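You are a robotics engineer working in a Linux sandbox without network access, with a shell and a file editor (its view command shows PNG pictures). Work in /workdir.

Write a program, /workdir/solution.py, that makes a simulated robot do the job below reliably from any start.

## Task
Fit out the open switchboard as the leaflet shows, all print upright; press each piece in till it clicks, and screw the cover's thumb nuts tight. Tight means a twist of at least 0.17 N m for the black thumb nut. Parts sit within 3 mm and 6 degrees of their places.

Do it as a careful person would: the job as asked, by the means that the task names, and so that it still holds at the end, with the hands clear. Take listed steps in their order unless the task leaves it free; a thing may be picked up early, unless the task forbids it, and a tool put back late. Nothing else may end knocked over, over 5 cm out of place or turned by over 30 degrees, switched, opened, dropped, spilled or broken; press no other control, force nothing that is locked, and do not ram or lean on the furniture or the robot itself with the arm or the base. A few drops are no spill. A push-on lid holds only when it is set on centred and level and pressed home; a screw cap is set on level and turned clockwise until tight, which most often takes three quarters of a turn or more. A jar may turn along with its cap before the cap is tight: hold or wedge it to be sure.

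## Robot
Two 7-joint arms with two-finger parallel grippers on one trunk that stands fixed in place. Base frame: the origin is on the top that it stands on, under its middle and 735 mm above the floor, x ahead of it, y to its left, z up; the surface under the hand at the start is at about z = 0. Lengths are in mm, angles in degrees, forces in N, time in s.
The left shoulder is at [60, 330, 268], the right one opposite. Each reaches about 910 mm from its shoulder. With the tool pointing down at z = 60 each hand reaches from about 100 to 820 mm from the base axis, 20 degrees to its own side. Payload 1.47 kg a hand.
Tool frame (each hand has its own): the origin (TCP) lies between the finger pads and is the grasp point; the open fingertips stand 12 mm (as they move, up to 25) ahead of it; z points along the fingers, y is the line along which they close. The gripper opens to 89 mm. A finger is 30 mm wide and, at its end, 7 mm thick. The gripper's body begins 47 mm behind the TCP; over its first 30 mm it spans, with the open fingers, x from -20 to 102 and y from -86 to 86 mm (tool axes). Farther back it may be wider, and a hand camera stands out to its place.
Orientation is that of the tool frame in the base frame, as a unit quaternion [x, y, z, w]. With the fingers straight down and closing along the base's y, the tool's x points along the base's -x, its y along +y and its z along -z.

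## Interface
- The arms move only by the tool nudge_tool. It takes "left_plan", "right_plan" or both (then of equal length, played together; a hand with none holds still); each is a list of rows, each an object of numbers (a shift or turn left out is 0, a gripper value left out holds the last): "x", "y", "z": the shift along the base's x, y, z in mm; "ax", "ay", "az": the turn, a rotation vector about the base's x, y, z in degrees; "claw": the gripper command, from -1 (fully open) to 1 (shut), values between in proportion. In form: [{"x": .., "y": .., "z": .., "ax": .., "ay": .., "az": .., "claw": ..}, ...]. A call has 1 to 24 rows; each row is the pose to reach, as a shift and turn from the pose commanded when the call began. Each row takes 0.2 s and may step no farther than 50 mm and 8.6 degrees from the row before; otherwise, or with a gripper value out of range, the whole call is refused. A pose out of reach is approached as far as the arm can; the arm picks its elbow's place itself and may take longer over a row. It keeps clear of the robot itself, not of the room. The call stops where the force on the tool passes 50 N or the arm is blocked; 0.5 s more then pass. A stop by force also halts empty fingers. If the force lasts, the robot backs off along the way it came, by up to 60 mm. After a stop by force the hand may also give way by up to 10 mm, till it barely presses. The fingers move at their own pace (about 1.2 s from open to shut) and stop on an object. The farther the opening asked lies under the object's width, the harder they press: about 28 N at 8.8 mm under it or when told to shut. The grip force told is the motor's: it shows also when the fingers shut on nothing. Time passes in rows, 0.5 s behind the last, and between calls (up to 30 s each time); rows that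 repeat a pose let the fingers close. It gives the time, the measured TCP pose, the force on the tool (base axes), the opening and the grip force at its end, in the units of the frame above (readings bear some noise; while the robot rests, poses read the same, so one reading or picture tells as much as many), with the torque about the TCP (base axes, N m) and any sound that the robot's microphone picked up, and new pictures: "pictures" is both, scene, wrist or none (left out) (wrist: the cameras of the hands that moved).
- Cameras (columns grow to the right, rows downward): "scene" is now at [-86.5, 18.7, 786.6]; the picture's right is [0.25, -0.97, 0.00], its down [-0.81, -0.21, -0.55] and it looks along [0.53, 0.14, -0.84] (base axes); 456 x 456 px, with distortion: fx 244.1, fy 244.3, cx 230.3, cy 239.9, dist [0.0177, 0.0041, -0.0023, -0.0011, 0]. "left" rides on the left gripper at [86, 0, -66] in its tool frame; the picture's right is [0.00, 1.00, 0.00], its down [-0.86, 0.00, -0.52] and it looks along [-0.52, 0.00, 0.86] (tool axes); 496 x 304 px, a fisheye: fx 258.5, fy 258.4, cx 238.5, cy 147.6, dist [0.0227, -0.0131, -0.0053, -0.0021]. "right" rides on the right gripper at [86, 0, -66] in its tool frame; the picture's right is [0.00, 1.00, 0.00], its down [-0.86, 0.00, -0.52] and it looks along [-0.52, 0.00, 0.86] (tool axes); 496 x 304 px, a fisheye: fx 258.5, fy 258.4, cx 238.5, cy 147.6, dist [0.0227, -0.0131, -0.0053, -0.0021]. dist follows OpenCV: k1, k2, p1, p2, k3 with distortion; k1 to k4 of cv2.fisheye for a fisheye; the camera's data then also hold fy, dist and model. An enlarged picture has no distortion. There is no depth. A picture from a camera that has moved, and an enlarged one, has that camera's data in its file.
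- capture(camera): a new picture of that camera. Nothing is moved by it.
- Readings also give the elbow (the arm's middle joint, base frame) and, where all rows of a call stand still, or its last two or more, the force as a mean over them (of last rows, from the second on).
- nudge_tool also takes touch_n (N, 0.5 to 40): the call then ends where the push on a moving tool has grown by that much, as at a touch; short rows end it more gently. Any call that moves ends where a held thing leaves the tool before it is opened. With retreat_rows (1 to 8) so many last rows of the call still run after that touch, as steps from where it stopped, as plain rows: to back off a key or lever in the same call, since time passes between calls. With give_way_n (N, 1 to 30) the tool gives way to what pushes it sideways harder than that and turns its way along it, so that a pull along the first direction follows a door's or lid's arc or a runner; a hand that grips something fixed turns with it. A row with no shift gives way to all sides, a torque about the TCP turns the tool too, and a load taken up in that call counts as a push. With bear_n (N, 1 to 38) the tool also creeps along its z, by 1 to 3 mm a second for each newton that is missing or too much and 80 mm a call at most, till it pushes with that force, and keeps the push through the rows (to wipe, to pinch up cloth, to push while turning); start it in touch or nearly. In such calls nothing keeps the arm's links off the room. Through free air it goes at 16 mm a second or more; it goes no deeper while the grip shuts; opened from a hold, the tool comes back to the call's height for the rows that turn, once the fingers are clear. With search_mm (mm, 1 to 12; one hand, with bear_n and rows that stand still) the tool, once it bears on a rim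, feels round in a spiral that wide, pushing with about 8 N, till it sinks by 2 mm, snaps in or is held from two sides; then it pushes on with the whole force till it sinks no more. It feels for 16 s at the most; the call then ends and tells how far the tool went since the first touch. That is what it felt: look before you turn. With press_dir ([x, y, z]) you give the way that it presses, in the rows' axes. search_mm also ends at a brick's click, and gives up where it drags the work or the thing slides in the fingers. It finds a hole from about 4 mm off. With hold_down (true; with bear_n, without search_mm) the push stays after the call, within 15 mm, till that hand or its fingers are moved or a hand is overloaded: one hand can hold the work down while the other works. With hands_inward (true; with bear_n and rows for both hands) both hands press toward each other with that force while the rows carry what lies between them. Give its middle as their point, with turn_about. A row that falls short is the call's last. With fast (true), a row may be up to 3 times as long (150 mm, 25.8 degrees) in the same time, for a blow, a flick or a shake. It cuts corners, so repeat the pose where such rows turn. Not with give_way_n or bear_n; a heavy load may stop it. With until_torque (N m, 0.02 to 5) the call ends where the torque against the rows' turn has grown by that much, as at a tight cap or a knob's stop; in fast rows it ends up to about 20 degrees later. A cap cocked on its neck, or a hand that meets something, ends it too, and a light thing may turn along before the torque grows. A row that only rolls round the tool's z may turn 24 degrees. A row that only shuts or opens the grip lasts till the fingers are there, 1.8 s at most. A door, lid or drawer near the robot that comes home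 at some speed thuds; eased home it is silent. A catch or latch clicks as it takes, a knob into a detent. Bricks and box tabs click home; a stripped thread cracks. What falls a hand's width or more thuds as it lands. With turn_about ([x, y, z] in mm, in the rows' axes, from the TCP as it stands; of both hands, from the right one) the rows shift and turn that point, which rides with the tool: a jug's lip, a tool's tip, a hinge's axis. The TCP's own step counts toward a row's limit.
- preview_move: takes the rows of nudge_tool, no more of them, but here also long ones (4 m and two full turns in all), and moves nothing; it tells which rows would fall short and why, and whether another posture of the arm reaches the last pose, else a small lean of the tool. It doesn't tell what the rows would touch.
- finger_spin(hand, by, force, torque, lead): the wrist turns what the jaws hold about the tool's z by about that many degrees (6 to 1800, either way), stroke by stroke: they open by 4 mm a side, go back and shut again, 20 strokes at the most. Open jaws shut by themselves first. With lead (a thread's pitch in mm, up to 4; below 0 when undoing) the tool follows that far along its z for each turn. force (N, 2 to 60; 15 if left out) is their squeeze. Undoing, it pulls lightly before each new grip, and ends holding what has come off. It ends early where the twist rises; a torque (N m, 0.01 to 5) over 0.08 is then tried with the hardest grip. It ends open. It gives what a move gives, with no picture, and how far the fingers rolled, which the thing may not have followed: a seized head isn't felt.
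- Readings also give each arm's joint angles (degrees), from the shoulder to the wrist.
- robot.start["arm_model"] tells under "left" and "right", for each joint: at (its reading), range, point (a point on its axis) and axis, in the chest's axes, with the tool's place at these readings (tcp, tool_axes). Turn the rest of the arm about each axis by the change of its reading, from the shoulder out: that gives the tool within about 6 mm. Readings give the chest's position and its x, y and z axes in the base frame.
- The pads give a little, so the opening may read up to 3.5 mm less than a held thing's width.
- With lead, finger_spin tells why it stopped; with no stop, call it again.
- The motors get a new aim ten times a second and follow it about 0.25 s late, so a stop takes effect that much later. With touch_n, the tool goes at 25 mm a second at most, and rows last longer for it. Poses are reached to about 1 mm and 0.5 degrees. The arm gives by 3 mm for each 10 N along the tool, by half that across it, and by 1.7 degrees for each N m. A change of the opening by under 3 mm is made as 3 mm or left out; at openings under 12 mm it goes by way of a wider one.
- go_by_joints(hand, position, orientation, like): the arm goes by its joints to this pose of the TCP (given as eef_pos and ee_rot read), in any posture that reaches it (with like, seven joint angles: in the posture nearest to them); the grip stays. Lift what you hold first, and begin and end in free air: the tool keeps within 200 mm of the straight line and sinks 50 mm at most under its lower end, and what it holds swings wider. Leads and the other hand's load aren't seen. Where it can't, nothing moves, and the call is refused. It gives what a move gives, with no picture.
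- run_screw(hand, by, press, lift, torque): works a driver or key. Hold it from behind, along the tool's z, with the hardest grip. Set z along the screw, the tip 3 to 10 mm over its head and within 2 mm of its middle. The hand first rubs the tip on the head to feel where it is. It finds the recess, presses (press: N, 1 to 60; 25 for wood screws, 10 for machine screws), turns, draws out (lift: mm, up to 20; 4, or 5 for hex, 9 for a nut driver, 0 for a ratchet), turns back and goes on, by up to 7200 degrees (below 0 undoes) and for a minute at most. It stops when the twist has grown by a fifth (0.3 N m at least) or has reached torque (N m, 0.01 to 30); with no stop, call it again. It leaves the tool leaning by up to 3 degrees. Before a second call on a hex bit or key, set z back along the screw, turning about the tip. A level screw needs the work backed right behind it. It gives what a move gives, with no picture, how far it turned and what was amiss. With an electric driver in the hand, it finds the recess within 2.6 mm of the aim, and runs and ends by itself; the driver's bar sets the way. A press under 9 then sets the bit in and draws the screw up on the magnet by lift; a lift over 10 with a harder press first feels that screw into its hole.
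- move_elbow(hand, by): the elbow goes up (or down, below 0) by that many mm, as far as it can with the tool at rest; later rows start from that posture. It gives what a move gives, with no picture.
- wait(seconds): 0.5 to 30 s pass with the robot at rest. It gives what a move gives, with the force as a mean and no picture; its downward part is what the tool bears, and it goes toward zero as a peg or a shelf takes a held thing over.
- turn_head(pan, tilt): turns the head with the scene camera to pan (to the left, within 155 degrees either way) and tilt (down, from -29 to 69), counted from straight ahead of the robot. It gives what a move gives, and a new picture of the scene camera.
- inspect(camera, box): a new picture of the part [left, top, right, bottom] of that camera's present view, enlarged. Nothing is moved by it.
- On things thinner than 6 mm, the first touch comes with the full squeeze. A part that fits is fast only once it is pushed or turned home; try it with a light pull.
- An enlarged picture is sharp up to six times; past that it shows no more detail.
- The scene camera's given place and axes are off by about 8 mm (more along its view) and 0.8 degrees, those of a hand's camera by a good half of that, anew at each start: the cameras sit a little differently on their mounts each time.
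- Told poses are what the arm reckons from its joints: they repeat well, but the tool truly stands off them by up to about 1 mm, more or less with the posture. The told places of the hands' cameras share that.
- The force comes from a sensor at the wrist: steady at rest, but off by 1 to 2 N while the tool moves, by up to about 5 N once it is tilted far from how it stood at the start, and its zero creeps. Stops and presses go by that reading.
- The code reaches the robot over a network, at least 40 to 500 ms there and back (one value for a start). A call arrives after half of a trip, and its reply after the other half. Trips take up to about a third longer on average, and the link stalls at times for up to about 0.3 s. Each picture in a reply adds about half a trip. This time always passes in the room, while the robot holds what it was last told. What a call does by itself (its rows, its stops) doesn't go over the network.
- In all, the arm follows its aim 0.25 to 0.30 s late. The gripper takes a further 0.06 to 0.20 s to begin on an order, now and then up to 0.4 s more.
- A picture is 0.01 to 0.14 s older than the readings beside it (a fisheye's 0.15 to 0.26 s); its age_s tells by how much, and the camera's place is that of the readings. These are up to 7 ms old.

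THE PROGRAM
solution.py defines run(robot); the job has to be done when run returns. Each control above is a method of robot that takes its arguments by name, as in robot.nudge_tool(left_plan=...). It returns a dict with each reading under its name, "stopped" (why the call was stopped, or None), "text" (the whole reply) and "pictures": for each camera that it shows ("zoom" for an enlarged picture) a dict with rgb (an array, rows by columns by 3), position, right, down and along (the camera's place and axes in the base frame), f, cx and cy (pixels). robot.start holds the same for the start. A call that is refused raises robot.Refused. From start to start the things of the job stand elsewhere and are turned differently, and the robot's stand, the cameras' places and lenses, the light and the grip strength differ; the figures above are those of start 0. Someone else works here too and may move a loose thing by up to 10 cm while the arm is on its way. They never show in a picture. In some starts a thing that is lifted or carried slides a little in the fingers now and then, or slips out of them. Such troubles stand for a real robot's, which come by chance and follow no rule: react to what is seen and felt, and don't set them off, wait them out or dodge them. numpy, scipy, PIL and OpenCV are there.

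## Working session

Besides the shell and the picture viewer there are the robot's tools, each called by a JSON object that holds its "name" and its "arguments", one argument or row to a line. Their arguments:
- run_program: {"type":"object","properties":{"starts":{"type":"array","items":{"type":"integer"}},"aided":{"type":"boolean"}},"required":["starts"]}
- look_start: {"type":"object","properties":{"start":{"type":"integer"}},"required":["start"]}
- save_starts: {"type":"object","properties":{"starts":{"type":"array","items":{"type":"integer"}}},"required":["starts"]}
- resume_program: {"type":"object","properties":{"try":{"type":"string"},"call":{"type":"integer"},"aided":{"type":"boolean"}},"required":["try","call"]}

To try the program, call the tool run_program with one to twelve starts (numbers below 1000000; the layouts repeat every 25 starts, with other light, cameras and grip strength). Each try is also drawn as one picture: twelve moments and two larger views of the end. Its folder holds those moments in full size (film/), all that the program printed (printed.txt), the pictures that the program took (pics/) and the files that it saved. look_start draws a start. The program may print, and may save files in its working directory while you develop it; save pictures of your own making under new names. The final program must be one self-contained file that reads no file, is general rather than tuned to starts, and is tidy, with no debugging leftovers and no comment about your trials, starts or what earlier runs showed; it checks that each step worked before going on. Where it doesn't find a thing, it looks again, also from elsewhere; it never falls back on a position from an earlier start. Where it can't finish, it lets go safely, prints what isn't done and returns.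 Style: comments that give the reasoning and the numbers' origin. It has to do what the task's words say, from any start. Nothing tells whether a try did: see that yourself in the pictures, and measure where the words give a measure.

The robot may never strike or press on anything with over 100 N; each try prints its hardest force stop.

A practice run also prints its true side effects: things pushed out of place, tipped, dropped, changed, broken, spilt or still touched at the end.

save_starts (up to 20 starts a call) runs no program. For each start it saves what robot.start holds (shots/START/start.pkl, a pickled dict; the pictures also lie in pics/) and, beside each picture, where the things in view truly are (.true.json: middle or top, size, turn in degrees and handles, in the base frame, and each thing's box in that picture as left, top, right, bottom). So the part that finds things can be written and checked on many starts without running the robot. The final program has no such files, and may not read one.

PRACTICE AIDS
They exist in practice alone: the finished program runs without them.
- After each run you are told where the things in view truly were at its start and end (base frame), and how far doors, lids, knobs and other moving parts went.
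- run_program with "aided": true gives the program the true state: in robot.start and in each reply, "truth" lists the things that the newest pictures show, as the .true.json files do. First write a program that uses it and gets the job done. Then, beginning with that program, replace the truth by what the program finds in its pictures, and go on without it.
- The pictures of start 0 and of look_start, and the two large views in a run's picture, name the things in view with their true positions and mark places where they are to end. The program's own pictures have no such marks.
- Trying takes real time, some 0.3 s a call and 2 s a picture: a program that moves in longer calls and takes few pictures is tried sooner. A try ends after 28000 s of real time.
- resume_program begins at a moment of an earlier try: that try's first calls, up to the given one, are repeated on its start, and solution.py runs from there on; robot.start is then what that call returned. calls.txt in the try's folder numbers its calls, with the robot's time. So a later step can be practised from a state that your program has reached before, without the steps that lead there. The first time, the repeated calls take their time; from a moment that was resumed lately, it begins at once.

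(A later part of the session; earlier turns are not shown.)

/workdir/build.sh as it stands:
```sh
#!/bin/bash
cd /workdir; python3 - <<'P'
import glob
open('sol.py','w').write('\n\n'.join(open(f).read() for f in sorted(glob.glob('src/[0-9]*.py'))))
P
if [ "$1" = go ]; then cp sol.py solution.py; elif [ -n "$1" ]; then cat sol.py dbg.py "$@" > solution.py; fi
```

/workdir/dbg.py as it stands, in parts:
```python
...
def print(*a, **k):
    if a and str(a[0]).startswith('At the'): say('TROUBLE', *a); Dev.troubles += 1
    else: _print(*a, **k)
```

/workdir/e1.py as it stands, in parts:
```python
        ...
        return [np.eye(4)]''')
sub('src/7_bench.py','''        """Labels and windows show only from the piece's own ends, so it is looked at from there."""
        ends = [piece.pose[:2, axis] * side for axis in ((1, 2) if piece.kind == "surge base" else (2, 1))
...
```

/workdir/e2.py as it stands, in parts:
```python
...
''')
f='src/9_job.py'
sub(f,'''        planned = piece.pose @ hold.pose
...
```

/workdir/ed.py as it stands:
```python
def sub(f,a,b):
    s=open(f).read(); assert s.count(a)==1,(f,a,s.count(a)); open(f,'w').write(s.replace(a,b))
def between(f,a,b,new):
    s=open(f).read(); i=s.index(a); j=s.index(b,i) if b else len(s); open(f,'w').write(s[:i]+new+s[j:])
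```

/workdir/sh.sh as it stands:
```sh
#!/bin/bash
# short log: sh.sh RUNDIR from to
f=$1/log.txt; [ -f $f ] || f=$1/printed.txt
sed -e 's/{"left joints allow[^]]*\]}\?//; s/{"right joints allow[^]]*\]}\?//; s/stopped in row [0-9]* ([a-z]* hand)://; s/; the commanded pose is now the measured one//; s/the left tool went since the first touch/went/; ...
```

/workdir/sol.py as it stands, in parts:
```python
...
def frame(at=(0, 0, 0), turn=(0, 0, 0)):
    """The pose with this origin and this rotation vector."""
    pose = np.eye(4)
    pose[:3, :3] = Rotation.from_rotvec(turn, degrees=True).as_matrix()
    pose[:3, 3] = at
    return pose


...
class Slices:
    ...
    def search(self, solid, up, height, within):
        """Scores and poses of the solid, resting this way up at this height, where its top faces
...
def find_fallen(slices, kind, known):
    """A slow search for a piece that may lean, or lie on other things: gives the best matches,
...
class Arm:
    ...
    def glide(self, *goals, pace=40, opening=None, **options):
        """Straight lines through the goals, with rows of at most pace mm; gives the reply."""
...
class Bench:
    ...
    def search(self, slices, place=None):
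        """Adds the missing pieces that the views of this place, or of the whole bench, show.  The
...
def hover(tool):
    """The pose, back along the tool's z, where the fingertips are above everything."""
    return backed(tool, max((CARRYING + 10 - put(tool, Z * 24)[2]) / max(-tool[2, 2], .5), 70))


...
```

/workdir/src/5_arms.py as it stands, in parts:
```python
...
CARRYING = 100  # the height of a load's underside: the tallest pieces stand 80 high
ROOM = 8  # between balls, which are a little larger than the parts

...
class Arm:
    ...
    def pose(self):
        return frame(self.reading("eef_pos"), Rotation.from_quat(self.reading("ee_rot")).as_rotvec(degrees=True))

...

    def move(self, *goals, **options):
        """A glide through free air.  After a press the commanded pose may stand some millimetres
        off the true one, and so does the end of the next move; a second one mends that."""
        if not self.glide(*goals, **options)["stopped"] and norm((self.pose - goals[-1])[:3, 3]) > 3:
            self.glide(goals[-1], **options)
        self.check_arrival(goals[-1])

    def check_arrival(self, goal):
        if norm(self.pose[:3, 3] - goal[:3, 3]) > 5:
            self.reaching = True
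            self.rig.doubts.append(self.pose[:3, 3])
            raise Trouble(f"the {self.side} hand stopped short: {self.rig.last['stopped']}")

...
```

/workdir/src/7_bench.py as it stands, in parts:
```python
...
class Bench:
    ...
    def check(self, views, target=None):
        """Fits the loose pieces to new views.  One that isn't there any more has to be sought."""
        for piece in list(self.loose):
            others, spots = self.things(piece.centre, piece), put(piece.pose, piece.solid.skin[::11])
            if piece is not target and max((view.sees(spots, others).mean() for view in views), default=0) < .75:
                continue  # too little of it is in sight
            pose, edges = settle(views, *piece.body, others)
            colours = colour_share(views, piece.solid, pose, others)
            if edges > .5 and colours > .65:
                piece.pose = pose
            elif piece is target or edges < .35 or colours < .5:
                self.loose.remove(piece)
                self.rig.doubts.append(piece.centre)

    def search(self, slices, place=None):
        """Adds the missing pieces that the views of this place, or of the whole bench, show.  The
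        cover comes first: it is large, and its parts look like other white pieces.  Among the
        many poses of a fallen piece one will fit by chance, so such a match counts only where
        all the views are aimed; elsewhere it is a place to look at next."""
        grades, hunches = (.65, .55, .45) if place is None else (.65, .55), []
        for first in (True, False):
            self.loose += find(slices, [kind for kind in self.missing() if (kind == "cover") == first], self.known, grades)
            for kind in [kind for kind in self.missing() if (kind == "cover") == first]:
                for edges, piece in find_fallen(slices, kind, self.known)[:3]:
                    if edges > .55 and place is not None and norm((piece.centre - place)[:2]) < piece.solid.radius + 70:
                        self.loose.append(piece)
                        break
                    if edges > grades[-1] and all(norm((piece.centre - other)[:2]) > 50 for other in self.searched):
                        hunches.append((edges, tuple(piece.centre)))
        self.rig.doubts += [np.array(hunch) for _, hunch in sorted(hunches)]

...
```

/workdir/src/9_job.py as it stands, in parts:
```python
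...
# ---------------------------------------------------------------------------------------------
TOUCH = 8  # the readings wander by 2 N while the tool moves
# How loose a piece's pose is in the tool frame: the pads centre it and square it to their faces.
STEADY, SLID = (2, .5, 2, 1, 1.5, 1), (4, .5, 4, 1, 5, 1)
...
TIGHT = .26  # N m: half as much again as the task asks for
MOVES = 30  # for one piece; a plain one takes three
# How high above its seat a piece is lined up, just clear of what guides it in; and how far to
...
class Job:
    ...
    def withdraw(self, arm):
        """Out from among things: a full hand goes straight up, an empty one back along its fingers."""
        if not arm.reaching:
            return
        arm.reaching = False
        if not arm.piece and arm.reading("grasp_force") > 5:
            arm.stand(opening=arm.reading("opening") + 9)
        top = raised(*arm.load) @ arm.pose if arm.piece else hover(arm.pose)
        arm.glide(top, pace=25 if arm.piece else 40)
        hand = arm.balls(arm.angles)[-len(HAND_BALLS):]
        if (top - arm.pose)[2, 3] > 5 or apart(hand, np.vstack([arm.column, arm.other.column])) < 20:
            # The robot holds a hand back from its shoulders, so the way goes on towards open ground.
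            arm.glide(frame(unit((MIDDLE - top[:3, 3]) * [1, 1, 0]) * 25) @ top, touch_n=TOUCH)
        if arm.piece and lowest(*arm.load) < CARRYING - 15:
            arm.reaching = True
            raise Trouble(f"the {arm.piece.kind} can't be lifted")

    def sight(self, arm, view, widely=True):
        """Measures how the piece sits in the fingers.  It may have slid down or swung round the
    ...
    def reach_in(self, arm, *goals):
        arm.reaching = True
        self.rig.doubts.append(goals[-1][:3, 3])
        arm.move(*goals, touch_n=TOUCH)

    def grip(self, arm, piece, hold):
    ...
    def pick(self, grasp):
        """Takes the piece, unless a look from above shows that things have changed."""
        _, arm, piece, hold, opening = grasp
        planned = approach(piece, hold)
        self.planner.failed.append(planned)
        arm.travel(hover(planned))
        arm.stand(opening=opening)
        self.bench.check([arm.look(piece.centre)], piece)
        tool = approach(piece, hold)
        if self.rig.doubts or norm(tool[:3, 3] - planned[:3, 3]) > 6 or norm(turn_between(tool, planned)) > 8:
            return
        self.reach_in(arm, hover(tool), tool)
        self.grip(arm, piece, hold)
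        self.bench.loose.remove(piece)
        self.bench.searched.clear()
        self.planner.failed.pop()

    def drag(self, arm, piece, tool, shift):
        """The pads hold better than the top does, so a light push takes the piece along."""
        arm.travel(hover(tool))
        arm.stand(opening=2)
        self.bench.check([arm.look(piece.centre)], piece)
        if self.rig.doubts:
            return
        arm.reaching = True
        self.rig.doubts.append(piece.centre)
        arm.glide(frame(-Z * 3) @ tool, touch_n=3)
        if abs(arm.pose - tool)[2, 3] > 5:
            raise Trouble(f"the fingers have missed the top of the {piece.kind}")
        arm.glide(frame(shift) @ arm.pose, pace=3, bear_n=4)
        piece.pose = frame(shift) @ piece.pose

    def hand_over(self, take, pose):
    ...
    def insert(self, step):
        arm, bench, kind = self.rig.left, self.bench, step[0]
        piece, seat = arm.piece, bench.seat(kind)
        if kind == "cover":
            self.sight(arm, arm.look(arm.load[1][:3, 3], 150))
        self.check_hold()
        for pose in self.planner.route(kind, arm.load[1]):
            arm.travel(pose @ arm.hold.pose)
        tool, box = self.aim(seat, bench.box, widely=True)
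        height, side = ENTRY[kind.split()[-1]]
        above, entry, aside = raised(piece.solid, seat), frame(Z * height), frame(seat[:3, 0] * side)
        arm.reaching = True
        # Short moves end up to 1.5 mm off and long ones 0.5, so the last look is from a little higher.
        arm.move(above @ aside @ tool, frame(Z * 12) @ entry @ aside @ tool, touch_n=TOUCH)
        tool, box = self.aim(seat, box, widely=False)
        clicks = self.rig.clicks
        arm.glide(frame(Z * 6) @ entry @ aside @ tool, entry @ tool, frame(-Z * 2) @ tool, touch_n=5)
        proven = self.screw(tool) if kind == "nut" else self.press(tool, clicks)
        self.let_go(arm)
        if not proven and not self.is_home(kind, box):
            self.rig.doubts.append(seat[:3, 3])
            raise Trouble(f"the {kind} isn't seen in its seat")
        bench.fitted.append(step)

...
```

```bash
cd /workdir && python3 - <<'P'
from ed import *
f='src/9_job.py'
sub(f,'''        self.reach_in(arm, hover(tool), tool)
        self.grip(arm, piece, hold)
        self.bench.loose.remove(piece)
        self.bench.searched.clear()
''','''        self.bench.loose.remove(piece)  # if the fingers miss, it is sought afresh
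        self.bench.searched.clear()
        self.reach_in(arm, hover(tool), tool)
        self.grip(arm, piece, hold)
''')
sub(f,'''        """The pads hold better than the top does, so a light push takes the piece along."""''','''        """The pads hold better than the top does, so a light push takes the piece along.  It may
        lag or turn, so it is then sought afresh."""''')
sub(f,'''        self.rig.doubts.append(piece.centre)
        arm.glide(frame(-Z * 3) @ tool, touch_n=3)''','''        self.bench.loose.remove(piece)
        self.rig.doubts.append(piece.centre + shift / 2)
        arm.glide(frame(-Z * 3) @ tool, touch_n=3)''')
sub(f,'''        piece.pose = frame(shift) @ piece.pose
''','')
sub(f,'MOVES = 30','MOVES = 40')
f='src/7_bench.py'
sub(f,'''                for edges, piece in find_fallen(slices, kind, self.known)[:3]:
                    if edges > .55 and place is not None and norm((piece.centre - place)[:2]) < piece.solid.radius + 70:
''','''                matches = find_fallen(slices, kind, self.known)[:3]
                for edges, piece in matches:
                    if place is not None and edges > max(.55, matches[0][0] - .1) \\
                            and norm((piece.centre - place)[:2]) < piece.solid.radius + 70:
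''')
P
./build.sh x5.py && python3 -c "import solution"; ./sh.sh runs/030_start19 526 570 220 | grep -v "go_by_\|miss \[" | head -20;  ./sh.sh runs/030_start24 103 148 220 | grep -v "go_by_\|miss \[" | head -40
```

```text
[526] t1386 l [451.7 309.2 261.1] [-82. -2.6 261.1] F [-0.6, -0.5, 0.6] o 59.2 g 0.0 
[526] LOOKAROUND [455.8 307.1 159.3]
[536] FALLEN green breaker [('0.33', array([498. , 291.3, 60.5]), array([-4.5, -0.1, -8.9])), ('0.26', array([400.4, 524.5, 37. ]), array([-4.6, 1. , -8.8])), ('0.23', array([303.9, 370.6, 92.1]), array([ 2.4, -0.5, -9.7
[536] search 36s missing ['green breaker'] cover [711. 623. 11.] [0 0 1] 0.94; nut [822. 388. 8.] [0 0 1] 1.00; nut [658. 321. 8.] [0 0 1] 1.00; blue breaker [497. 69. 37.] [0 0 1] 0.47; blank [330. -96. 8.] [1 0 0] 0.09
[536] PICK green breaker left [465.7 44.4 37.2] score 2.00 merit 1.00 w 44.8 o 58.8 z [ 0. 0. -10.]
[538] t1439 l {'open': 58.8} [471.8 50.3 138.8] [-250.9 -199.9 138.8] F [-0.2, -0.4, 0.7] o 59.2 g 0.0 
[540] t1443 l T8 [471.3 48.3 69.1] [-252.6 -200.9 69.1] F [-0.3, -0.3, 0.9] o 59.2 g 0.0 
[541] t1445 l {'open': 0.0} [471.4 48.4 69.3] [-252.5 -200.9 69.3] F [-0.4, -0.2, 1.0] o 44.8 g 27.5 
[542] t1447 l [471.7 49. 169.5] [-251.9 -200.7 169.5] F [-0.1, -0.6, -0.4] o 44.8 g 27.7 
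[542] INSERT green breaker real 1996 cpu 364
[544] sight green breaker 0.81 col 0.92 tool on piece [ 0.5 -0.7 -1.1] [-0.1 0.4 0.1]
[544] fit aim box 0.62 shift [-0.9 -0.6 0.2] turn [ 0. -0. 0.1]
[545] t1455 l T8 [509.5 370.7 97.3] [ 2.3 0.1 97.3] F [-0.4, -0.3, -0.3] o 44.8 g 27.4 
[546] sight green breaker 0.64 col 0.49 tool on piece [ 0.3 -0.7 -1.5] [ 0. -0.3 0. ]
[546] fit aim box 0.62 shift [ 0.4 -0.2 0.1] turn [0. 0. 0.]
[547] t1458 l T5 [506.8 366.1 77.7] [-2.8 -1.3 77.7] F [-0.5, -0.5, 0.9] o 44.8 g 27.5 TOUCH 
[548] t1460 l {'bear_n': 10, 'give_way_n': 2} [507.9 366.5 77.4] [-1.8 -1.8 77.4] F [-1.6, 0.3, 9.1] o 44.8 g 27.7 
[549] t1463 l {'bear_n': 20, 'give_way_n': 2} [507.4 366.4 76.3] [-2.2 -1.5 76.3] F [-1.7, 0.0, 19.2] o 44.8 g 27.7 {'heard': 'snap', 'stops so far': '1, the hardest at 50 N'}
[550] t1465 l {'bear_n': 1, 'give_way_n': 1} [507.4 366.4 76.3] [-2.2 -1.5 76.3] F [1.7, 0.2, -1.7] o 44.8 g 27.5 
[551] t1466 l {'open': 53.8} [507.5 366.3 76.7] [-2.2 -1.6 76.7] F [-0.4, -0.4, 0.8] o 54.5 g 0.1 
[103] sure green bar 0.23
[103] PICK green bar right [570.2 147.2 5.5] score 1.35 merit 0.35 w 64.0 o 78.0 z [ -0. -0. -10.]
[105] t202 r {'open': 78.0} [570.5 147. 134.1] [-111.6 -198.6 134.1] F [0.0, 0.1, 0.4] o 78.0 g 0.0 
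[107] t207 r T8 [566.8 147.1 22. ] [-114.1 -195.9 22. ] F [0.0, -0.3, 0.2] o 78.0 g 0.0 
[108] t209 r {'open': 0.0} [566.8 147.1 22.1] [-114.1 -195.9 22.1] F [0.1, -0.2, 0.6] o 64.0 g 27.2 
[109] t211 r [566.9 146.8 121.2] [-114.3 -196.2 121.2] F [0.3, -0.5, -1.0] o 64.0 g 27.1 
[109] HANDOVER
[111] TROUBLE At the green bar: the green bar has left the fingers.
[112] t215 r [528.5 183.8 177.5] [-115.2 -142.9 177.5] F [0.1, -0.1, 0.3] o 0.0 g 21.5 
[113] t217 r T8 [512.2 169.2 206.7] [-137. -141.6 206.7] F [-0.1, 0.0, 0.1] o 0.0 g 21.7 
[113] LOOKAROUND [520.2 191.8 121.2]
[124] check yellow breaker 0.74 col 0.96 [2.1 2.5 0. ] [-0. 0. 0.4]
[124] search 1s missing [] cover [771. 567. 11.] [0 0 1] 0.65; cartridge [605. 229. 7.] [-1 0 0] 0.02; cartridge [294. -6. 7.] [1 0 0] 0.02; nut [648. 282. 8.] [0 0 1] 1.00; leakage switch [355. 28. 18.] [1 0 0] 0.28; bl
[127] sure green bar 0.22
[127] PICK green bar right [552.2 164.2 5.5] score 1.35 merit 0.35 w 64.0 o 78.0 z [ -0. -0. -10.]
[129] t252 r {'open': 78.0} [551.9 163.8 133.8] [-112.8 -173.6 133.8] F [0.1, -0.1, 0.0] o 77.5 g 0.1 
[130] check cartridge 0.91 col 0.97 [-2.4 2.2 0. ] [-0. -0. 0.5]
[131] t258 r T8 [551.2 167.5 26. ] [-110.7 -170.4 26. ] F [-0.5, 0.4, 4.7] o 78.4 g 1.7 
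[132] t258 r T8 [551.2 167.4 25.5] [-110.8 -170.5 25.5] F [0.0, 1.8, 7.8] o 79.2 g 3.4 
[133] t260 r {'open': 0.0} [554.7 168.2 36.1] [-107.7 -172.4 36.1] F [0.6, -0.4, 1.7] o 18.0 g 0.0 the held thing left the tool 
[133] TROUBLE At the green bar: the fingers stopped at 18.0 mm on the green bar.
[134] t262 r [552.9 167.1 131.9] [-109.8 -171.9 131.9] F [0.1, -0.2, 0.4] o 0.0 g 22.5 
[134] LOOKAROUND [550.8 165.2 21.9]
[145] check cartridge 0.90 col 0.99 [ 2.6 -1.9 -0. ] [-0. -0. -0.3]
[145] check green bar 0.10 col 0.40 [-3.8 2.3 -0. ] [-0. -0. -0.2]
[145] search 0s missing [] cover [771. 567. 11.] [0 0 1] 0.65; cartridge [605. 229. 7.] [-1 0 0] 0.02; cartridge [294. -6. 7.] [1 0 0] 0.02; nut [649. 282. 8.] [0 0 1] 1.00; leakage switch [357. 29. 18.] [1 0 0] 0.28; bl
[148] sure green bar 0.22
[148] PICK green bar left [546.7 198.3 5.5] score 1.34 merit 0.64 w 21.1 o 28.1 z [ -0. 0. -10.]
```

```bash
cd /workdir && cat > t41.py <<'P'
import glob,re,numpy as np
rows=[]
for f in sorted(glob.glob('runs/02[6789]_*/log.txt')+glob.glob('runs/03*/log.txt')):
    L=open(f).read().split('\n'); kind=None
    F=lambda l: np.array(eval(re.search(r' F (\[.*?\])',l)[1]))
    for i,l in enumerate(L):
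        if '] PICK' in l or 'HANDOVER' in l: kind=l.split('] ')[1][:30]; before=None
        if "{'open'" in l and kind:
            if "{'open': 0.0}" in l and before is not None:
                j=max(k for k in range(i) if 'miss' in L[k][:20]); miss=np.array(re.search(r'miss \[(.*?)\]',L[j])[1].split(),float)
                d=F(L[j-1])-before; ok='TROUBLE' not in L[i+1]
                rows.append((np.linalg.norm(d),np.linalg.norm(miss),f[5:17],L[j][:6],kind,d.round(1),miss,ok,'TOUCH' in L[j-1])); kind=None
            else: before=F(l)
rows.sort(key=lambda r:-r[0]); print(len(rows))
for r in rows[:14]: print(*[round(x,1) if isinstance(x,float) else x for x in r])
print(); rows.sort(key=lambda r:-r[1])
for r in rows[:8]: print(*[round(x,1) if isinstance(x,float) else x for x in r])
P
python3 t41.py
```

```text
642
8.0 4.2 030_start24/ [132]  PICK green bar right [552.2 16 [-0.1  1.9  7.8] [0.4 2.2 3.6] False False
4.2 1.0 026_start20/ [419]  PICK cover left [740.7 563.9   [-1.6 -0.5  3.9] [-0.2 -0.5  0.9] True False
3.0 4.3 030_start19/ [96]   PICK blue bar left [436.6 346. [-0.1  0.1  3. ] [1.  0.9 4.1] False True
3.0 1.2 027_start20/ [395]  PICK cover left [739.9 564.    [0.7 0.1 2.9] [ 0.5 -0.5  1. ] True False
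2.8 1.2 026_start23/ [412]  PICK cover left [696.5 631.9   [-0.9 -0.5  2.6] [0.2 0.5 1.1] True False
2.5 1.0 028_start16/ [508]  PICK cover left [697.  631.1   [-0.7 -0.5  2.4] [ 0.1 -0.3  0.9] True False
2.3 1.2 029_start22/ [485]  PICK cover left [806.7 559.9   [0.2 0.3 2.3] [0.2 0.2 1.2] True False
2.3 0.7 027_start34/ [400]  PICK cover left [751.4 584.6   [-0.2  0.   2.3] [-0.  -0.3  0.6] True False
2.1 0.5 027_start12/ [394]  PICK cover left [740.  619.2   [1.1 0.4 1.8] [-0.1 -0.   0.5] True False
1.9 0.8 026_start36/ [364]  PICK cover left [727.4 653.1   [-0.6 -0.1  1.8] [-0.   0.1  0.8] True False
1.9 1.0 030_start19/ [799]  PICK cover left [710.9 623.1   [-0.7 -0.4  1.7] [0.4 0.1 0.9] True False
1.9 0.8 029_start21/ [390]  PICK cover left [785.6 515.2   [-0.4  0.2  1.8] [-0.5  0.2  0.6] True False
1.6 1.0 026_start23/ [428]  PICK cover left [686.2 627.9   [0.  0.3 1.6] [0.1 0.1 1. ] True False
1.2 0.7 026_start34/ [407]  PICK cover left [750.9 585.3   [0.1 0.  1.2] [0.2 0.3 0.6] True False

3.0 4.3 030_start19/ [96]   PICK blue bar left [436.6 346. [-0.1  0.1  3. ] [1.  0.9 4.1] False True
8.0 4.2 030_start24/ [132]  PICK green bar right [552.2 16 [-0.1  1.9  7.8] [0.4 2.2 3.6] False False
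0.1 1.7 028_start16/ [564]  PICK nut right [256.5 345.6    [0.  0.1 0.1] [-0.3 -1.2 -1.1] True False
0.5 1.6 029_start21/ [128]  PICK entry plate left [779.5 3 [ 0.2 -0.2 -0.4] [-0.1 -0.6 -1.5] True False
0.5 1.4 029_start18/ [467]  HANDOVER [-0.1  0.1  0.5] [-1.3  0.5  0.3] True False
0.4 1.4 027_start34/ [76]   PICK green bar left [622.4 265 [0.3 0.  0.2] [-1.1  0.1 -0.9] False False
0.3 1.4 027_start20/ [200]  HANDOVER [-0.3  0.   0.1] [-0.7 -1.1 -0.5] True False
0.2 1.3 030_start17/ [357]  PICK cartridge right [372.4 -4 [0.  0.1 0.2] [-1.1  0.7  0.3] True False
```

```bash
cd /workdir && python3 - <<'P'
from ed import *
f='src/5_arms.py'
between(f,'''    def move(self, *goals, **options):''','''            self.reaching = True
            self.rig.doubts.append(self.pose''','''    def move(self, *goals, within=5):
        """A slow glide in among things, none of which it should touch."""
        self.reaching = True
        self.glide(*goals, touch_n=TOUCH)
        self.check_arrival(goals[-1], within)

    def check_arrival(self, goal, within=5):
        if norm(self.pose[:3, 3] - goal[:3, 3]) > within:
''')
sub(f,'''ROOM = 8  #''','''TOUCH = 8  # the force readings wander by 2 N while the tool moves
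ROOM = 8  #''')
f='src/9_job.py'
sub(f,'''TOUCH = 8  # the readings wander by 2 N while the tool moves
''','')
sub(f,'''        arm.reaching = True
        self.rig.doubts.append(goals[-1][:3, 3])
        arm.move(*goals, touch_n=TOUCH)
''','''        """A free hand ends within 2 mm of its aim; one that doesn't has landed on something."""
        self.rig.doubts.append(goals[-1][:3, 3])
        arm.move(*goals, within=2.7)
''')
sub(f,'''        arm.reaching = True
        # Short moves''','''        # Short moves''')
sub(f,'''entry @ aside @ tool, touch_n=TOUCH)
        tool, box''','''entry @ aside @ tool)
        tool, box''')
P
grep -n "\.move(" src/*.py; ./build.sh x5.py && python3 -c "import solution"
```

```text
src/9_job.py:117:        arm.move(*goals, within=2.7)
src/9_job.py:244:        arm.move(above @ aside @ tool, frame(Z * 12) @ entry @ aside @ tool)
```

{"name": "run_program", "arguments": {
  "starts": [74,66,60,57]
}}

```text
start 74: the program ran to its end; ended at 2814 s after 992 calls; force stops 0; side effects: none; picture: runs/031_start74/film.png
truly, at the start (base frame, mm): grey front cover middle [772.0, 568.0, 11.0], turned 138.0 degrees; cable entry plate middle [847.0, 350.0, 17.0], turned 62.0 degrees; red main switch middle [150.0, 227.0, 18.0], turned -26.0 degrees; black leakage switch middle [357.0, 31.0, 18.0], turned 49.0 degrees; surge protector base middle [223.0, 193.0, 28.0], turned 44.0 degrees; orange surge cartridge middle [606.0, 230.0, 7.0], turned -150.0 degrees; orange surge cartridge middle [295.0, -4.0, 7.0], turned -81.0 degrees; green circuit breaker middle [456.0, 50.0, 38.0], turned 35.0 degrees; green circuit breaker middle [287.0, 221.0, 38.0], turned 47.0 degrees; blue circuit breaker middle [501.0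, 83.0, 38.0], turned 30.0 degrees; yellow circuit breaker middle [380.0, 142.0, 38.0], turned 44.0 degrees; blue circuit breaker middle [425.0, 163.0, 38.0], turned 58.0 degrees; yellow circuit breaker middle [328.0, 239.0, 38.0], turned 35.0 degrees; blue neutral bar middle [386.0, -68.0, 5.0], turned 32.0 degrees; green earth bar middle [571.0, 148.0, 5.0], turned -97.0 degrees; black thumb nut middle [656.0, 490.0, 9.0], turned 9.0 degrees
truly, at the end (base frame, mm): grey front cover middle [509.0, 368.0, 64.0], turned 45.0 degrees; cable entry plate middle [444.0, 432.0, 35.0], turned 45.0 degrees; red main switch middle [432.0, 291.0, 45.0], turned 45.0 degrees; black leakage switch middle [458.0, 316.0, 45.0], turned 45.0 degrees; surge protector base middle [483.0, 342.0, 35.0], turned 45.0 degrees; orange surge cartridge middle [489.0, 348.0, 56.0], turned -135.0 degrees; orange surge cartridge middle [477.0, 336.0, 56.0], turned 45.0 degrees; green circuit breaker middle [503.0, 361.0, 45.0], turned 45.0 degrees; green circuit breaker middle [515.0, 374.0, 45.0], turned 46.0 degrees; blue circuit breaker middle [528.0, 387.0, 45.0], turned 45.0 degrees; yellow circuit breaker middle [541.0, 400.0, 45.0], turned 45.0 degrees; blue circuit breaker middle [554.0, 413.0, 45.0], turned 45.0 degrees; yellow circuit breaker middle [567.0, 426.0, 45.0], turned 45.0 degrees; blue neutral bar middle [404.0, 353.0, 37.0], turned 45.0 degrees; green earth bar middle [524.0, 473.0, 37.0], turned 45.0 degrees; black thumb nut middle [374.0, 296.0, 65.0], turned -5.0 degrees
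fitted 16 troubles 32 drops 11 real 5676

start 66: the program ran to its end; ended at 2522 s after 922 calls; force stops 0; side effects: db blank1 on the floor; picture: runs/031_start66/film.png
truly, at the start (base frame, mm): grey front cover middle [696.0, 629.0, 11.0], turned 140.0 degrees; cable entry plate middle [684.0, 340.0, 17.0], turned -128.0 degrees; red main switch middle [92.0, 212.0, 18.0], turned 54.0 degrees; black leakage switch middle [384.0, -24.0, 18.0], turned 133.0 degrees; surge protector base middle [235.0, 269.0, 18.0], turned -176.0 degrees; orange surge cartridge middle [160.0, 159.0, 7.0], turned -126.0 degrees; orange surge cartridge middle [253.0, 110.0, 7.0], turned 61.0 degrees; green circuit breaker middle [344.0, 83.0, 38.0], turned 62.0 degrees; green circuit breaker middle [290.0, 189.0, 38.0], turned 46.0 degrees; blue circuit breaker middle [458.0, 48.0, 38.0], turned 27.0 degrees; yellow circuit breaker middle [390.0, 125.0, 38.0], turned 49.0 degrees; blue circuit breaker middle [435.0, 165.0, 38.0], turned 17.0 degrees; yellow circuit breaker middle [337.0, 224.0, 38.0], turned 42.0 degrees; blue neutral bar middle [635.0, 251.0, 5.0], turned -54.0 degrees; green earth bar middle [584.0, 175.0, 5.0], turned 83.0 degrees; black thumb nut middle [709.0, 419.0, 9.0], turned -24.0 degrees
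truly, at the end (base frame, mm): grey front cover middle [509.0, 368.0, 64.0], turned 45.0 degrees; cable entry plate middle [444.0, 432.0, 35.0], turned -134.0 degrees; red main switch middle [432.0, 290.0, 45.0], turned 45.0 degrees; black leakage switch middle [458.0, 316.0, 45.0], turned 45.0 degrees; surge protector base middle [483.0, 342.0, 35.0], turned 45.0 degrees; orange surge cartridge middle [490.0, 348.0, 56.0], turned -135.0 degrees; orange surge cartridge middle [477.0, 336.0, 56.0], turned 44.0 degrees; green circuit breaker middle [503.0, 361.0, 45.0], turned 45.0 degrees; green circuit breaker middle [516.0, 374.0, 45.0], turned 45.0 degrees; blue circuit breaker middle [554.0, 413.0, 45.0], turned 45.0 degrees; yellow circuit breaker middle [567.0, 426.0, 45.0], turned 44.0 degrees; blue circuit breaker middle [528.0, 387.0, 45.0], turned 44.0 degrees; yellow circuit breaker middle [541.0, 400.0, 45.0], turned 45.0 degrees; blue neutral bar middle [404.0, 353.0, 37.0], turned 45.0 degrees; green earth bar middle [524.0, 473.0, 37.0], turned 45.0 degrees; black thumb nut middle [374.0, 296.0, 65.0], turned -7.0 degrees
fitted 18 troubles 11 drops 9 real 4820

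start 60: the program ran to its end; ended at 2969 s after 1207 calls; force stops 0; side effects: none; picture: runs/031_start60/film.png
truly, at the start (base frame, mm): grey front cover middle [803.0, 566.0, 11.0], turned 135.0 degrees; cable entry plate middle [792.0, 289.0, 17.0], turned -137.0 degrees; red main switch middle [345.0, 77.0, 38.0], turned 45.0 degrees; black leakage switch middle [309.0, 7.0, 18.0], turned 93.0 degrees; surge protector base middle [181.0, 238.0, 18.0], turned -125.0 degrees; orange surge cartridge middle [344.0, -92.0, 7.0], turned -16.0 degrees; orange surge cartridge middle [571.0, 191.0, 7.0], turned -69.0 degrees; green circuit breaker middle [430.0, 23.0, 38.0], turned 36.0 degrees; green circuit breaker middle [284.0, 228.0, 38.0], turned 46.0 degrees; blue circuit breaker middle [493.0, 90.0, 38.0], turned 35.0 degrees; yellow circuit breaker middle [366.0, 157.0, 38.0], turned 41.0 degrees; blue circuit breaker middle [414.0, 177.0, 38.0], turned 44.0 degrees; yellow circuit breaker middle [301.0, 296.0, 38.0], turned 46.0 degrees; blue neutral bar middle [248.0, 135.0, 5.0], turned -132.0 degrees; green earth bar middle [655.0, 279.0, 5.0], turned 100.0 degrees; black thumb nut middle [509.0, 163.0, 9.0], turned 42.0 degrees
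truly, at the end (base frame, mm): grey front cover middle [508.0, 368.0, 64.0], turned 45.0 degrees; cable entry plate middle [444.0, 432.0, 35.0], turned -135.0 degrees; red main switch middle [432.0, 291.0, 45.0], turned 45.0 degrees; black leakage switch middle [458.0, 316.0, 45.0], turned 45.0 degrees; surge protector base middle [483.0, 342.0, 35.0], turned 45.0 degrees; orange surge cartridge middle [477.0, 336.0, 56.0], turned 45.0 degrees; orange surge cartridge middle [489.0, 348.0, 56.0], turned -135.0 degrees; green circuit breaker middle [515.0, 374.0, 45.0], turned 45.0 degrees; green circuit breaker middle [503.0, 361.0, 45.0], turned 45.0 degrees; blue circuit breaker middle [528.0, 387.0, 45.0], turned 45.0 degrees; yellow circuit breaker middle [567.0, 426.0, 45.0], turned 45.0 degrees; blue circuit breaker middle [554.0, 413.0, 45.0], turned 45.0 degrees; yellow circuit breaker middle [541.0, 400.0, 45.0], turned 45.0 degrees; blue neutral bar middle [404.0, 353.0, 37.0], turned 45.0 degrees; green earth bar middle [524.0, 473.0, 37.0], turned -135.0 degrees; black thumb nut middle [580.0, 503.0, 65.0], turned 84.0 degrees
fitted 19 troubles 24 drops 11 real 5572

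start 57: the program ran to its end; ended at 2044 s after 774 calls; force stops 0; side effects: none; picture: runs/031_start57/film.png
truly, at the start (base frame, mm): grey front cover middle [805.0, 541.0, 11.0], turned 135.0 degrees; cable entry plate middle [621.0, 425.0, 21.0], turned 79.0 degrees; red main switch middle [103.0, 179.0, 18.0], turned -12.0 degrees; black leakage switch middle [311.0, -89.0, 18.0], turned 23.0 degrees; surge protector base middle [217.0, 245.0, 18.0], turned 143.0 degrees; orange surge cartridge middle [299.0, 39.0, 7.0], turned -90.0 degrees; orange surge cartridge middle [558.0, 191.0, 7.0], turned 134.0 degrees; green circuit breaker middle [463.0, 28.0, 38.0], turned 54.0 degrees; green circuit breaker middle [289.0, 153.0, 38.0], turned 57.0 degrees; blue circuit breaker middle [499.0, 80.0, 38.0], turned 33.0 degrees; yellow circuit breaker middle [506.0, 158.0, 38.0], turned 22.0 degrees; blue circuit breaker middle [395.0, 155.0, 38.0], turned 16.0 degrees; yellow circuit breaker middle [324.0, 271.0, 38.0], turned 45.0 degrees; blue neutral bar middle [685.0, 224.0, 5.0], turned -147.0 degrees; green earth bar middle [595.0, 148.0, 5.0], turned 45.0 degrees; black thumb nut middle [679.0, 338.0, 9.0], turned 68.0 degrees
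truly, at the end (base frame, mm): grey front cover middle [508.0, 367.0, 64.0], turned 45.0 degrees; cable entry plate middle [444.0, 432.0, 35.0], turned -135.0 degrees; red main switch middle [432.0, 291.0, 45.0], turned 45.0 degrees; black leakage switch middle [458.0, 316.0, 45.0], turned 45.0 degrees; surge protector base middle [483.0, 342.0, 35.0], turned 45.0 degrees; orange surge cartridge middle [477.0, 336.0, 56.0], turned 45.0 degrees; orange surge cartridge middle [489.0, 348.0, 56.0], turned 45.0 degrees; green circuit breaker middle [503.0, 361.0, 45.0], turned 45.0 degrees; green circuit breaker middle [515.0, 374.0, 45.0], turned 45.0 degrees; blue circuit breaker middle [554.0, 413.0, 45.0], turned 45.0 degrees; yellow circuit breaker middle [541.0, 400.0, 45.0], turned 45.0 degrees; blue circuit breaker middle [528.0, 387.0, 45.0], turned 45.0 degrees; yellow circuit breaker middle [567.0, 426.0, 45.0], turned 45.0 degrees; blue neutral bar middle [404.0, 353.0, 37.0], turned 45.0 degrees; green earth bar middle [524.0, 473.0, 37.0], turned -134.0 degrees; black thumb nut middle [374.0, 296.0, 65.0], turned -12.0 degrees
fitted 19 troubles 10 drops 9 real 3705
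```

```bash
cd /workdir; for s in 74 66; do echo == $s $(grep -c snap runs/031_start$s/log.txt); grep -E "TROUBLE|FALLEN|DRAG|SURVEY|DROP" runs/031_start$s/log.txt | grep -v "has left the f" | sed 's/array//g; s/  */ /g' | cut -c1-170; done
```

```text
== 74 13
[0] SURVEY
[63] DROP blue bar [395.6 251. 138.2] in box frame [-162.9 -3.4 138.2]
[75] FALLEN blue bar [('0.73', ([375.8, 192.3, 27. ]), ([ 6.8, 4.8, -5.5])), ('0.67', ([401.4, 354.1, 31.4]), ([ 0.1, -6.3, -7.7])), ('0.33', ([501.9, 92.9, 89.4]), ([-7.
[139] DROP green bar [394.2 170. 157.3] in box frame [-221.2 -59.5 157.3]
[190] DROP entry plate [678.2 172.1 164.9] in box frame [ -19.4 -259.2 164.9]
[223] TROUBLE At the main switch: the right hand stopped short: None.
[247] DROP main switch [341. 114. 150.5] in box frame [-298.5 -61.4 150.5]
[260] FALLEN main switch [('0.81', ([347.4, 130.7, 34.5]), ([ 0. , -7.8, -6.2])), ('0.40', ([366.2, 333.3, 75.6]), ([-0.5, -9. , 4.4]))] 39s
[296] DROP leakage switch [326.4 93.2 160.1] in box frame [-323.5 -65.7 160.1]
[309] FALLEN leakage switch [('0.77', ([303.4, 136. , 33.6]), ([-0. , -3. , -9.5])), ('0.41', ([419. , 245.4, 85.7]), ([-2. , 1.1, -9.7]))] 34s
[400] DROP cartridge [415.5 170.3 148.8] in box frame [-206. -74.4 148.8]
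[452] DROP cartridge [570. 219.2 127.2] in box frame [ -62.3 -149.3 127.2]
[519] DROP green breaker [340.1 170.3 147.8] in box frame [-259.2 -21. 147.8]
[609] DROP blue breaker [534.2 332.2 153.7] in box frame [ -7.5 -44.2 153.7]
[621] FALLEN blue breaker [('0.74', ([565.6, 340.2, 81.4]), ([-2.5, 8.4, 4.8])), ('0.63', ([637.7, 492.5, 71.9]), ([ 6.8, 0.6, -7.3])), ('0.62', ([338. , 454.7, 33.7]), (
[676] DROP yellow breaker [561.5 372.8 148.7] in box frame [ 40.5 -35. 148.7]
[688] FALLEN yellow breaker [('0.76', ([567.9, 334. , 66.9]), ([0. , 9.2, 4. ])), ('0.43', ([404.7, 263.5, 52.9]), ([ 7.1, -0.7, -7.1]))] 46s
[750] DROP nut [389.9 290.8 124.7] in box frame [-138.7 28.8 124.7]
[762] FALLEN nut [('0.79', ([573.5, 439.9, 70.3]), ([7.3, 0.5, 6.9]))] 24s
[772] FALLEN nut [('0.73', ([604.7, 473.2, 31.3]), ([ 8.8, -2.2, -4.2])), ('0.51', ([390.8, 322.5, 67.9]), ([ 6.7, -3.1, 6.7])), ('0.44', ([653.8, 692.7, 14.4]), ([10. , 
[791] TROUBLE At the nut: there is no room to take the nut.
[801] TROUBLE At the nut: there is no room to take the nut.
[811] TROUBLE At the nut: there is no room to take the nut.
[821] TROUBLE At the nut: there is no room to take the nut.
[831] TROUBLE At the nut: there is no room to take the nut.
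[841] TROUBLE At the nut: there is no room to take the nut.
[851] TROUBLE At the nut: there is no room to take the nut.
[861] TROUBLE At the nut: there is no room to take the nut.
[871] TROUBLE At the nut: there is no room to take the nut.
[881] TROUBLE At the nut: there is no room to take the nut.
[891] TROUBLE At the nut: there is no room to take the nut.
[901] TROUBLE At the nut: there is no room to take the nut.
[911] TROUBLE At the nut: there is no room to take the nut.
[921] TROUBLE At the nut: there is no room to take the nut.
[931] TROUBLE At the nut: there is no room to take the nut.
[941] TROUBLE At the nut: there is no room to take the nut.
[951] TROUBLE At the nut: there is no room to take the nut.
[961] TROUBLE At the nut: there is no room to take the nut.
[971] TROUBLE At the nut: there is no room to take the nut.
[981] TROUBLE At the nut: there is no room to take the nut.
== 66 14
[0] SURVEY
[64] DROP blue bar [345. 100.4 136.6] in box frame [-306.2 -73.1 136.6]
[117] DROP green bar [498.5 174.8 133.7] in box frame [-145.1 -129. 133.7]
[236] DROP leakage switch [363.5 24.6 151.9] in box frame [-346.7 -139.8 151.9]
[315] DROP cartridge [296.5 137.6 138.7] in box frame [-314.2 -12.4 138.7]
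[328] FALLEN cartridge [('0.77', ([426. , 56.5, 19.3]), ([ 0.1, 10. , 0.1]))] 60s
[338] FALLEN cartridge [('0.80', ([426.5, 56.7, 19.2]), ([ 0., 10., 0.])), ('0.42', ([253.9, 114.1, 27.6]), ([-8.7, -3.3, -3.6]))] 47s
[390] DROP cartridge [242.5 132.8 146.3] in box frame [-355.8 22.3 146.3]
[502] DROP blue breaker [526. 349.9 151.4] in box frame [ -1.8 -24.6 151.4]
[514] FALLEN blue breaker [('0.63', ([508.4, 283.2, 39.5]), ([-0., 8., -6.])), ('0.49', ([311.6, 444.9, 42.7]), ([ 7.2, -6.5, -2.5]))] 50s
[564] DROP blue breaker [418.5 146.2 158.1] in box frame [-221.9 -92.7 158.1]
[610] DROP yellow breaker [334.7 108.5 128.1] in box frame [-307.8 -60.1 128.1]
[761] DROP blank [499.2 69.3 134.5] in box frame [-219.2 -204.1 134.5]
[773] FALLEN blank [('0.52', ([443.4, 267.5, 79. ]), ([ 0.6, -9. , -4.3])), ('0.32', ([579.1, 310.2, 62. ]), ([8.7, 4.6, 1.5]))] 16s
[773] SURVEY
[800] TROUBLE At the blank: there is no room to take the blank.
[802] FALLEN blank [('0.63', ([-240.1, 366.8, 19.8]), ([-7.3, -1.7, -6.6])), ('0.41', ([-70.5, 239.1, 24.9]), ([ 2.4, -6.1, 7.6])), ('0.39', ([ 17.7, 119.5, 9.7]), ([ 0.9
[802] SURVEY
[830] FALLEN blank [('0.56', ([239.5, 375.2, 24.1]), ([-2. , 9. , 3.9])), ('0.48', ([526. , 386.1, 98. ]), ([ 9.1, 0.5, -4.2])), ('0.31', ([ 27.8, 132.7, 26.6]), ([-1. , 
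[840] FALLEN blank [('0.42', ([482.1, 484.3, 51.6]), ([-3.1, -0.2, 9.5]))] 15s
[851] FALLEN blank [('0.71', ([392.4, 230.3, 21.8]), ([-6.5, -0.2, 7.6]))] 25s
[861] FALLEN blank [('0.40', ([556.3, 361.1, 85.3]), ([ 1.7, -1.4, -9.8]))] 23s
[861] SURVEY
[888] TROUBLE At the blank: there is no room to take the blank.
[892] FALLEN blank [('0.46', ([-76.1, 246.3, 32.2]), ([-6.8, -7.2, -1.4])), ('0.44', ([ 3.4, 165.7, 22.4]), ([-2.6, 5.3, 8.1])), ('0.37', ([-303.6, 254.1, 26.8]), ([ 0.7,
[892] SURVEY
[920] FALLEN blank [('0.50', ([447.7, 644.6, 40.1]), ([-3.6, 9.3, 0.4])), ('0.48', ([520.3, 393.2, 82.8]), ([ 3.3, -0.6, 9.4])), ('0.38', ([ 21.9, 136.8, 25.7]), ([-1.1, 
```

```bash
cd /workdir && for s in 60 57; do echo == $s $(grep -c snap runs/031_start$s/log.txt); grep -E "TROUBLE|DRAG|SURVEY|DROP" runs/031_start$s/log.txt | grep -v "has left the f" | sed 's/array//g; s/  */ /g' | cut -c1-150; done
```

```text
== 60 15
[0] SURVEY
[50] TROUBLE At the blue bar: the fingers stopped at 0.0 mm on the blue bar.
[73] DROP blue bar [255. 150.6 114.4] in box frame [-332.6 28.2 114.4]
[117] DROP green bar [598.6 155.4 118.8] in box frame [ -87.1 -212.3 118.8]
[220] DROP leakage switch [289.3 36. 144. ] in box frame [-389.8 -76.8 144. ]
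[265] TROUBLE At the surge base: it found no way there; nothing moved.
[269] TROUBLE At the surge base: it found no way there; nothing moved.
[272] TROUBLE At the surge base: it found no way there; nothing moved.
[275] TROUBLE At the surge base: it found no way there; nothing moved.
[280] TROUBLE At the surge base: the right hand stopped short: None.
[297] TROUBLE At the surge base: the right hand stopped short: None.
[314] TROUBLE At the surge base: the right hand stopped short: None.
[334] DROP surge base [302.1 156.6 149. ] in box frame [-295.1 -0.9 149. ]
[416] DROP cartridge [389.9 74.5 122.5] in box frame [-291.5 -121.1 122.5]
[468] DROP green breaker [508.8 326. 148. ] in box frame [-29.3 -28.3 148. ]
[528] DROP green breaker [332.8 117.1 153.9] in box frame [-301.6 -50.5 153.9]
[621] DROP blue breaker [419.4 179.5 152. ] in box frame [-196.2 -68.1 152. ]
[633] SURVEY
[703] DROP yellow breaker [349.1 133.8 153.1] in box frame [-278.2 -50.5 153.1]
[769] DROP nut [433.1 242.5 130.6] in box frame [-141.9 -33.4 130.6]
[825] SURVEY
[902] DROP nut [299. 67.3 144.6] in box frame [-360.7 -61.6 144.6]
[1018] TROUBLE At the blank: the right hand stopped short: stopped in row 4 (right hand): the force on the tool changed by as much as was asked; the c
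[1045] TROUBLE At the blank: the right hand stopped short: stopped in row 4 (right hand): the force on the tool changed by as much as was asked; the c
[1072] TROUBLE At the blank: the right hand stopped short: stopped in row 4 (right hand): the force on the tool changed by as much as was asked; the c
[1099] TROUBLE At the blank: the right hand stopped short: stopped in row 4 (right hand): the force on the tool changed by as much as was asked; the c
[1127] TROUBLE At the blank: the left hand stopped short: stopped in row 4 (left hand): the force on the tool changed by as much as was asked; the com
== 57 15
[0] SURVEY
[66] DROP blue bar [359.8 100.9 129.9] in box frame [-293.7 -84.3 129.9]
[124] DROP green bar [485.9 99. 123.9] in box frame [-205.9 -174.8 123.9]
[245] DROP surge base [231. 212.6 144.7] in box frame [-305.8 85.7 144.7]
[295] DROP cartridge [318.7 95.6 131. ] in box frame [-326.5 -59. 131. ]
[362] DROP cartridge [347. 92.7 135.5] in box frame [-308.6 -81. 135.5]
[413] DROP green breaker [446. 248.2 160.9] in box frame [-128.6 -41. 160.9]
[448] DROP green breaker [354.8 160.5 160.4] in box frame [-255.1 -38.7 160.4]
[496] TROUBLE At the blue breaker: the blue breaker sits badly in the fingers.
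[508] DROP blue breaker [422.8 138.7 149.9] in box frame [-222.5 -102.1 149.9]
[684] DROP blank [495.7 217.2 133.1] in box frame [-115.4 -98.2 133.1]
```

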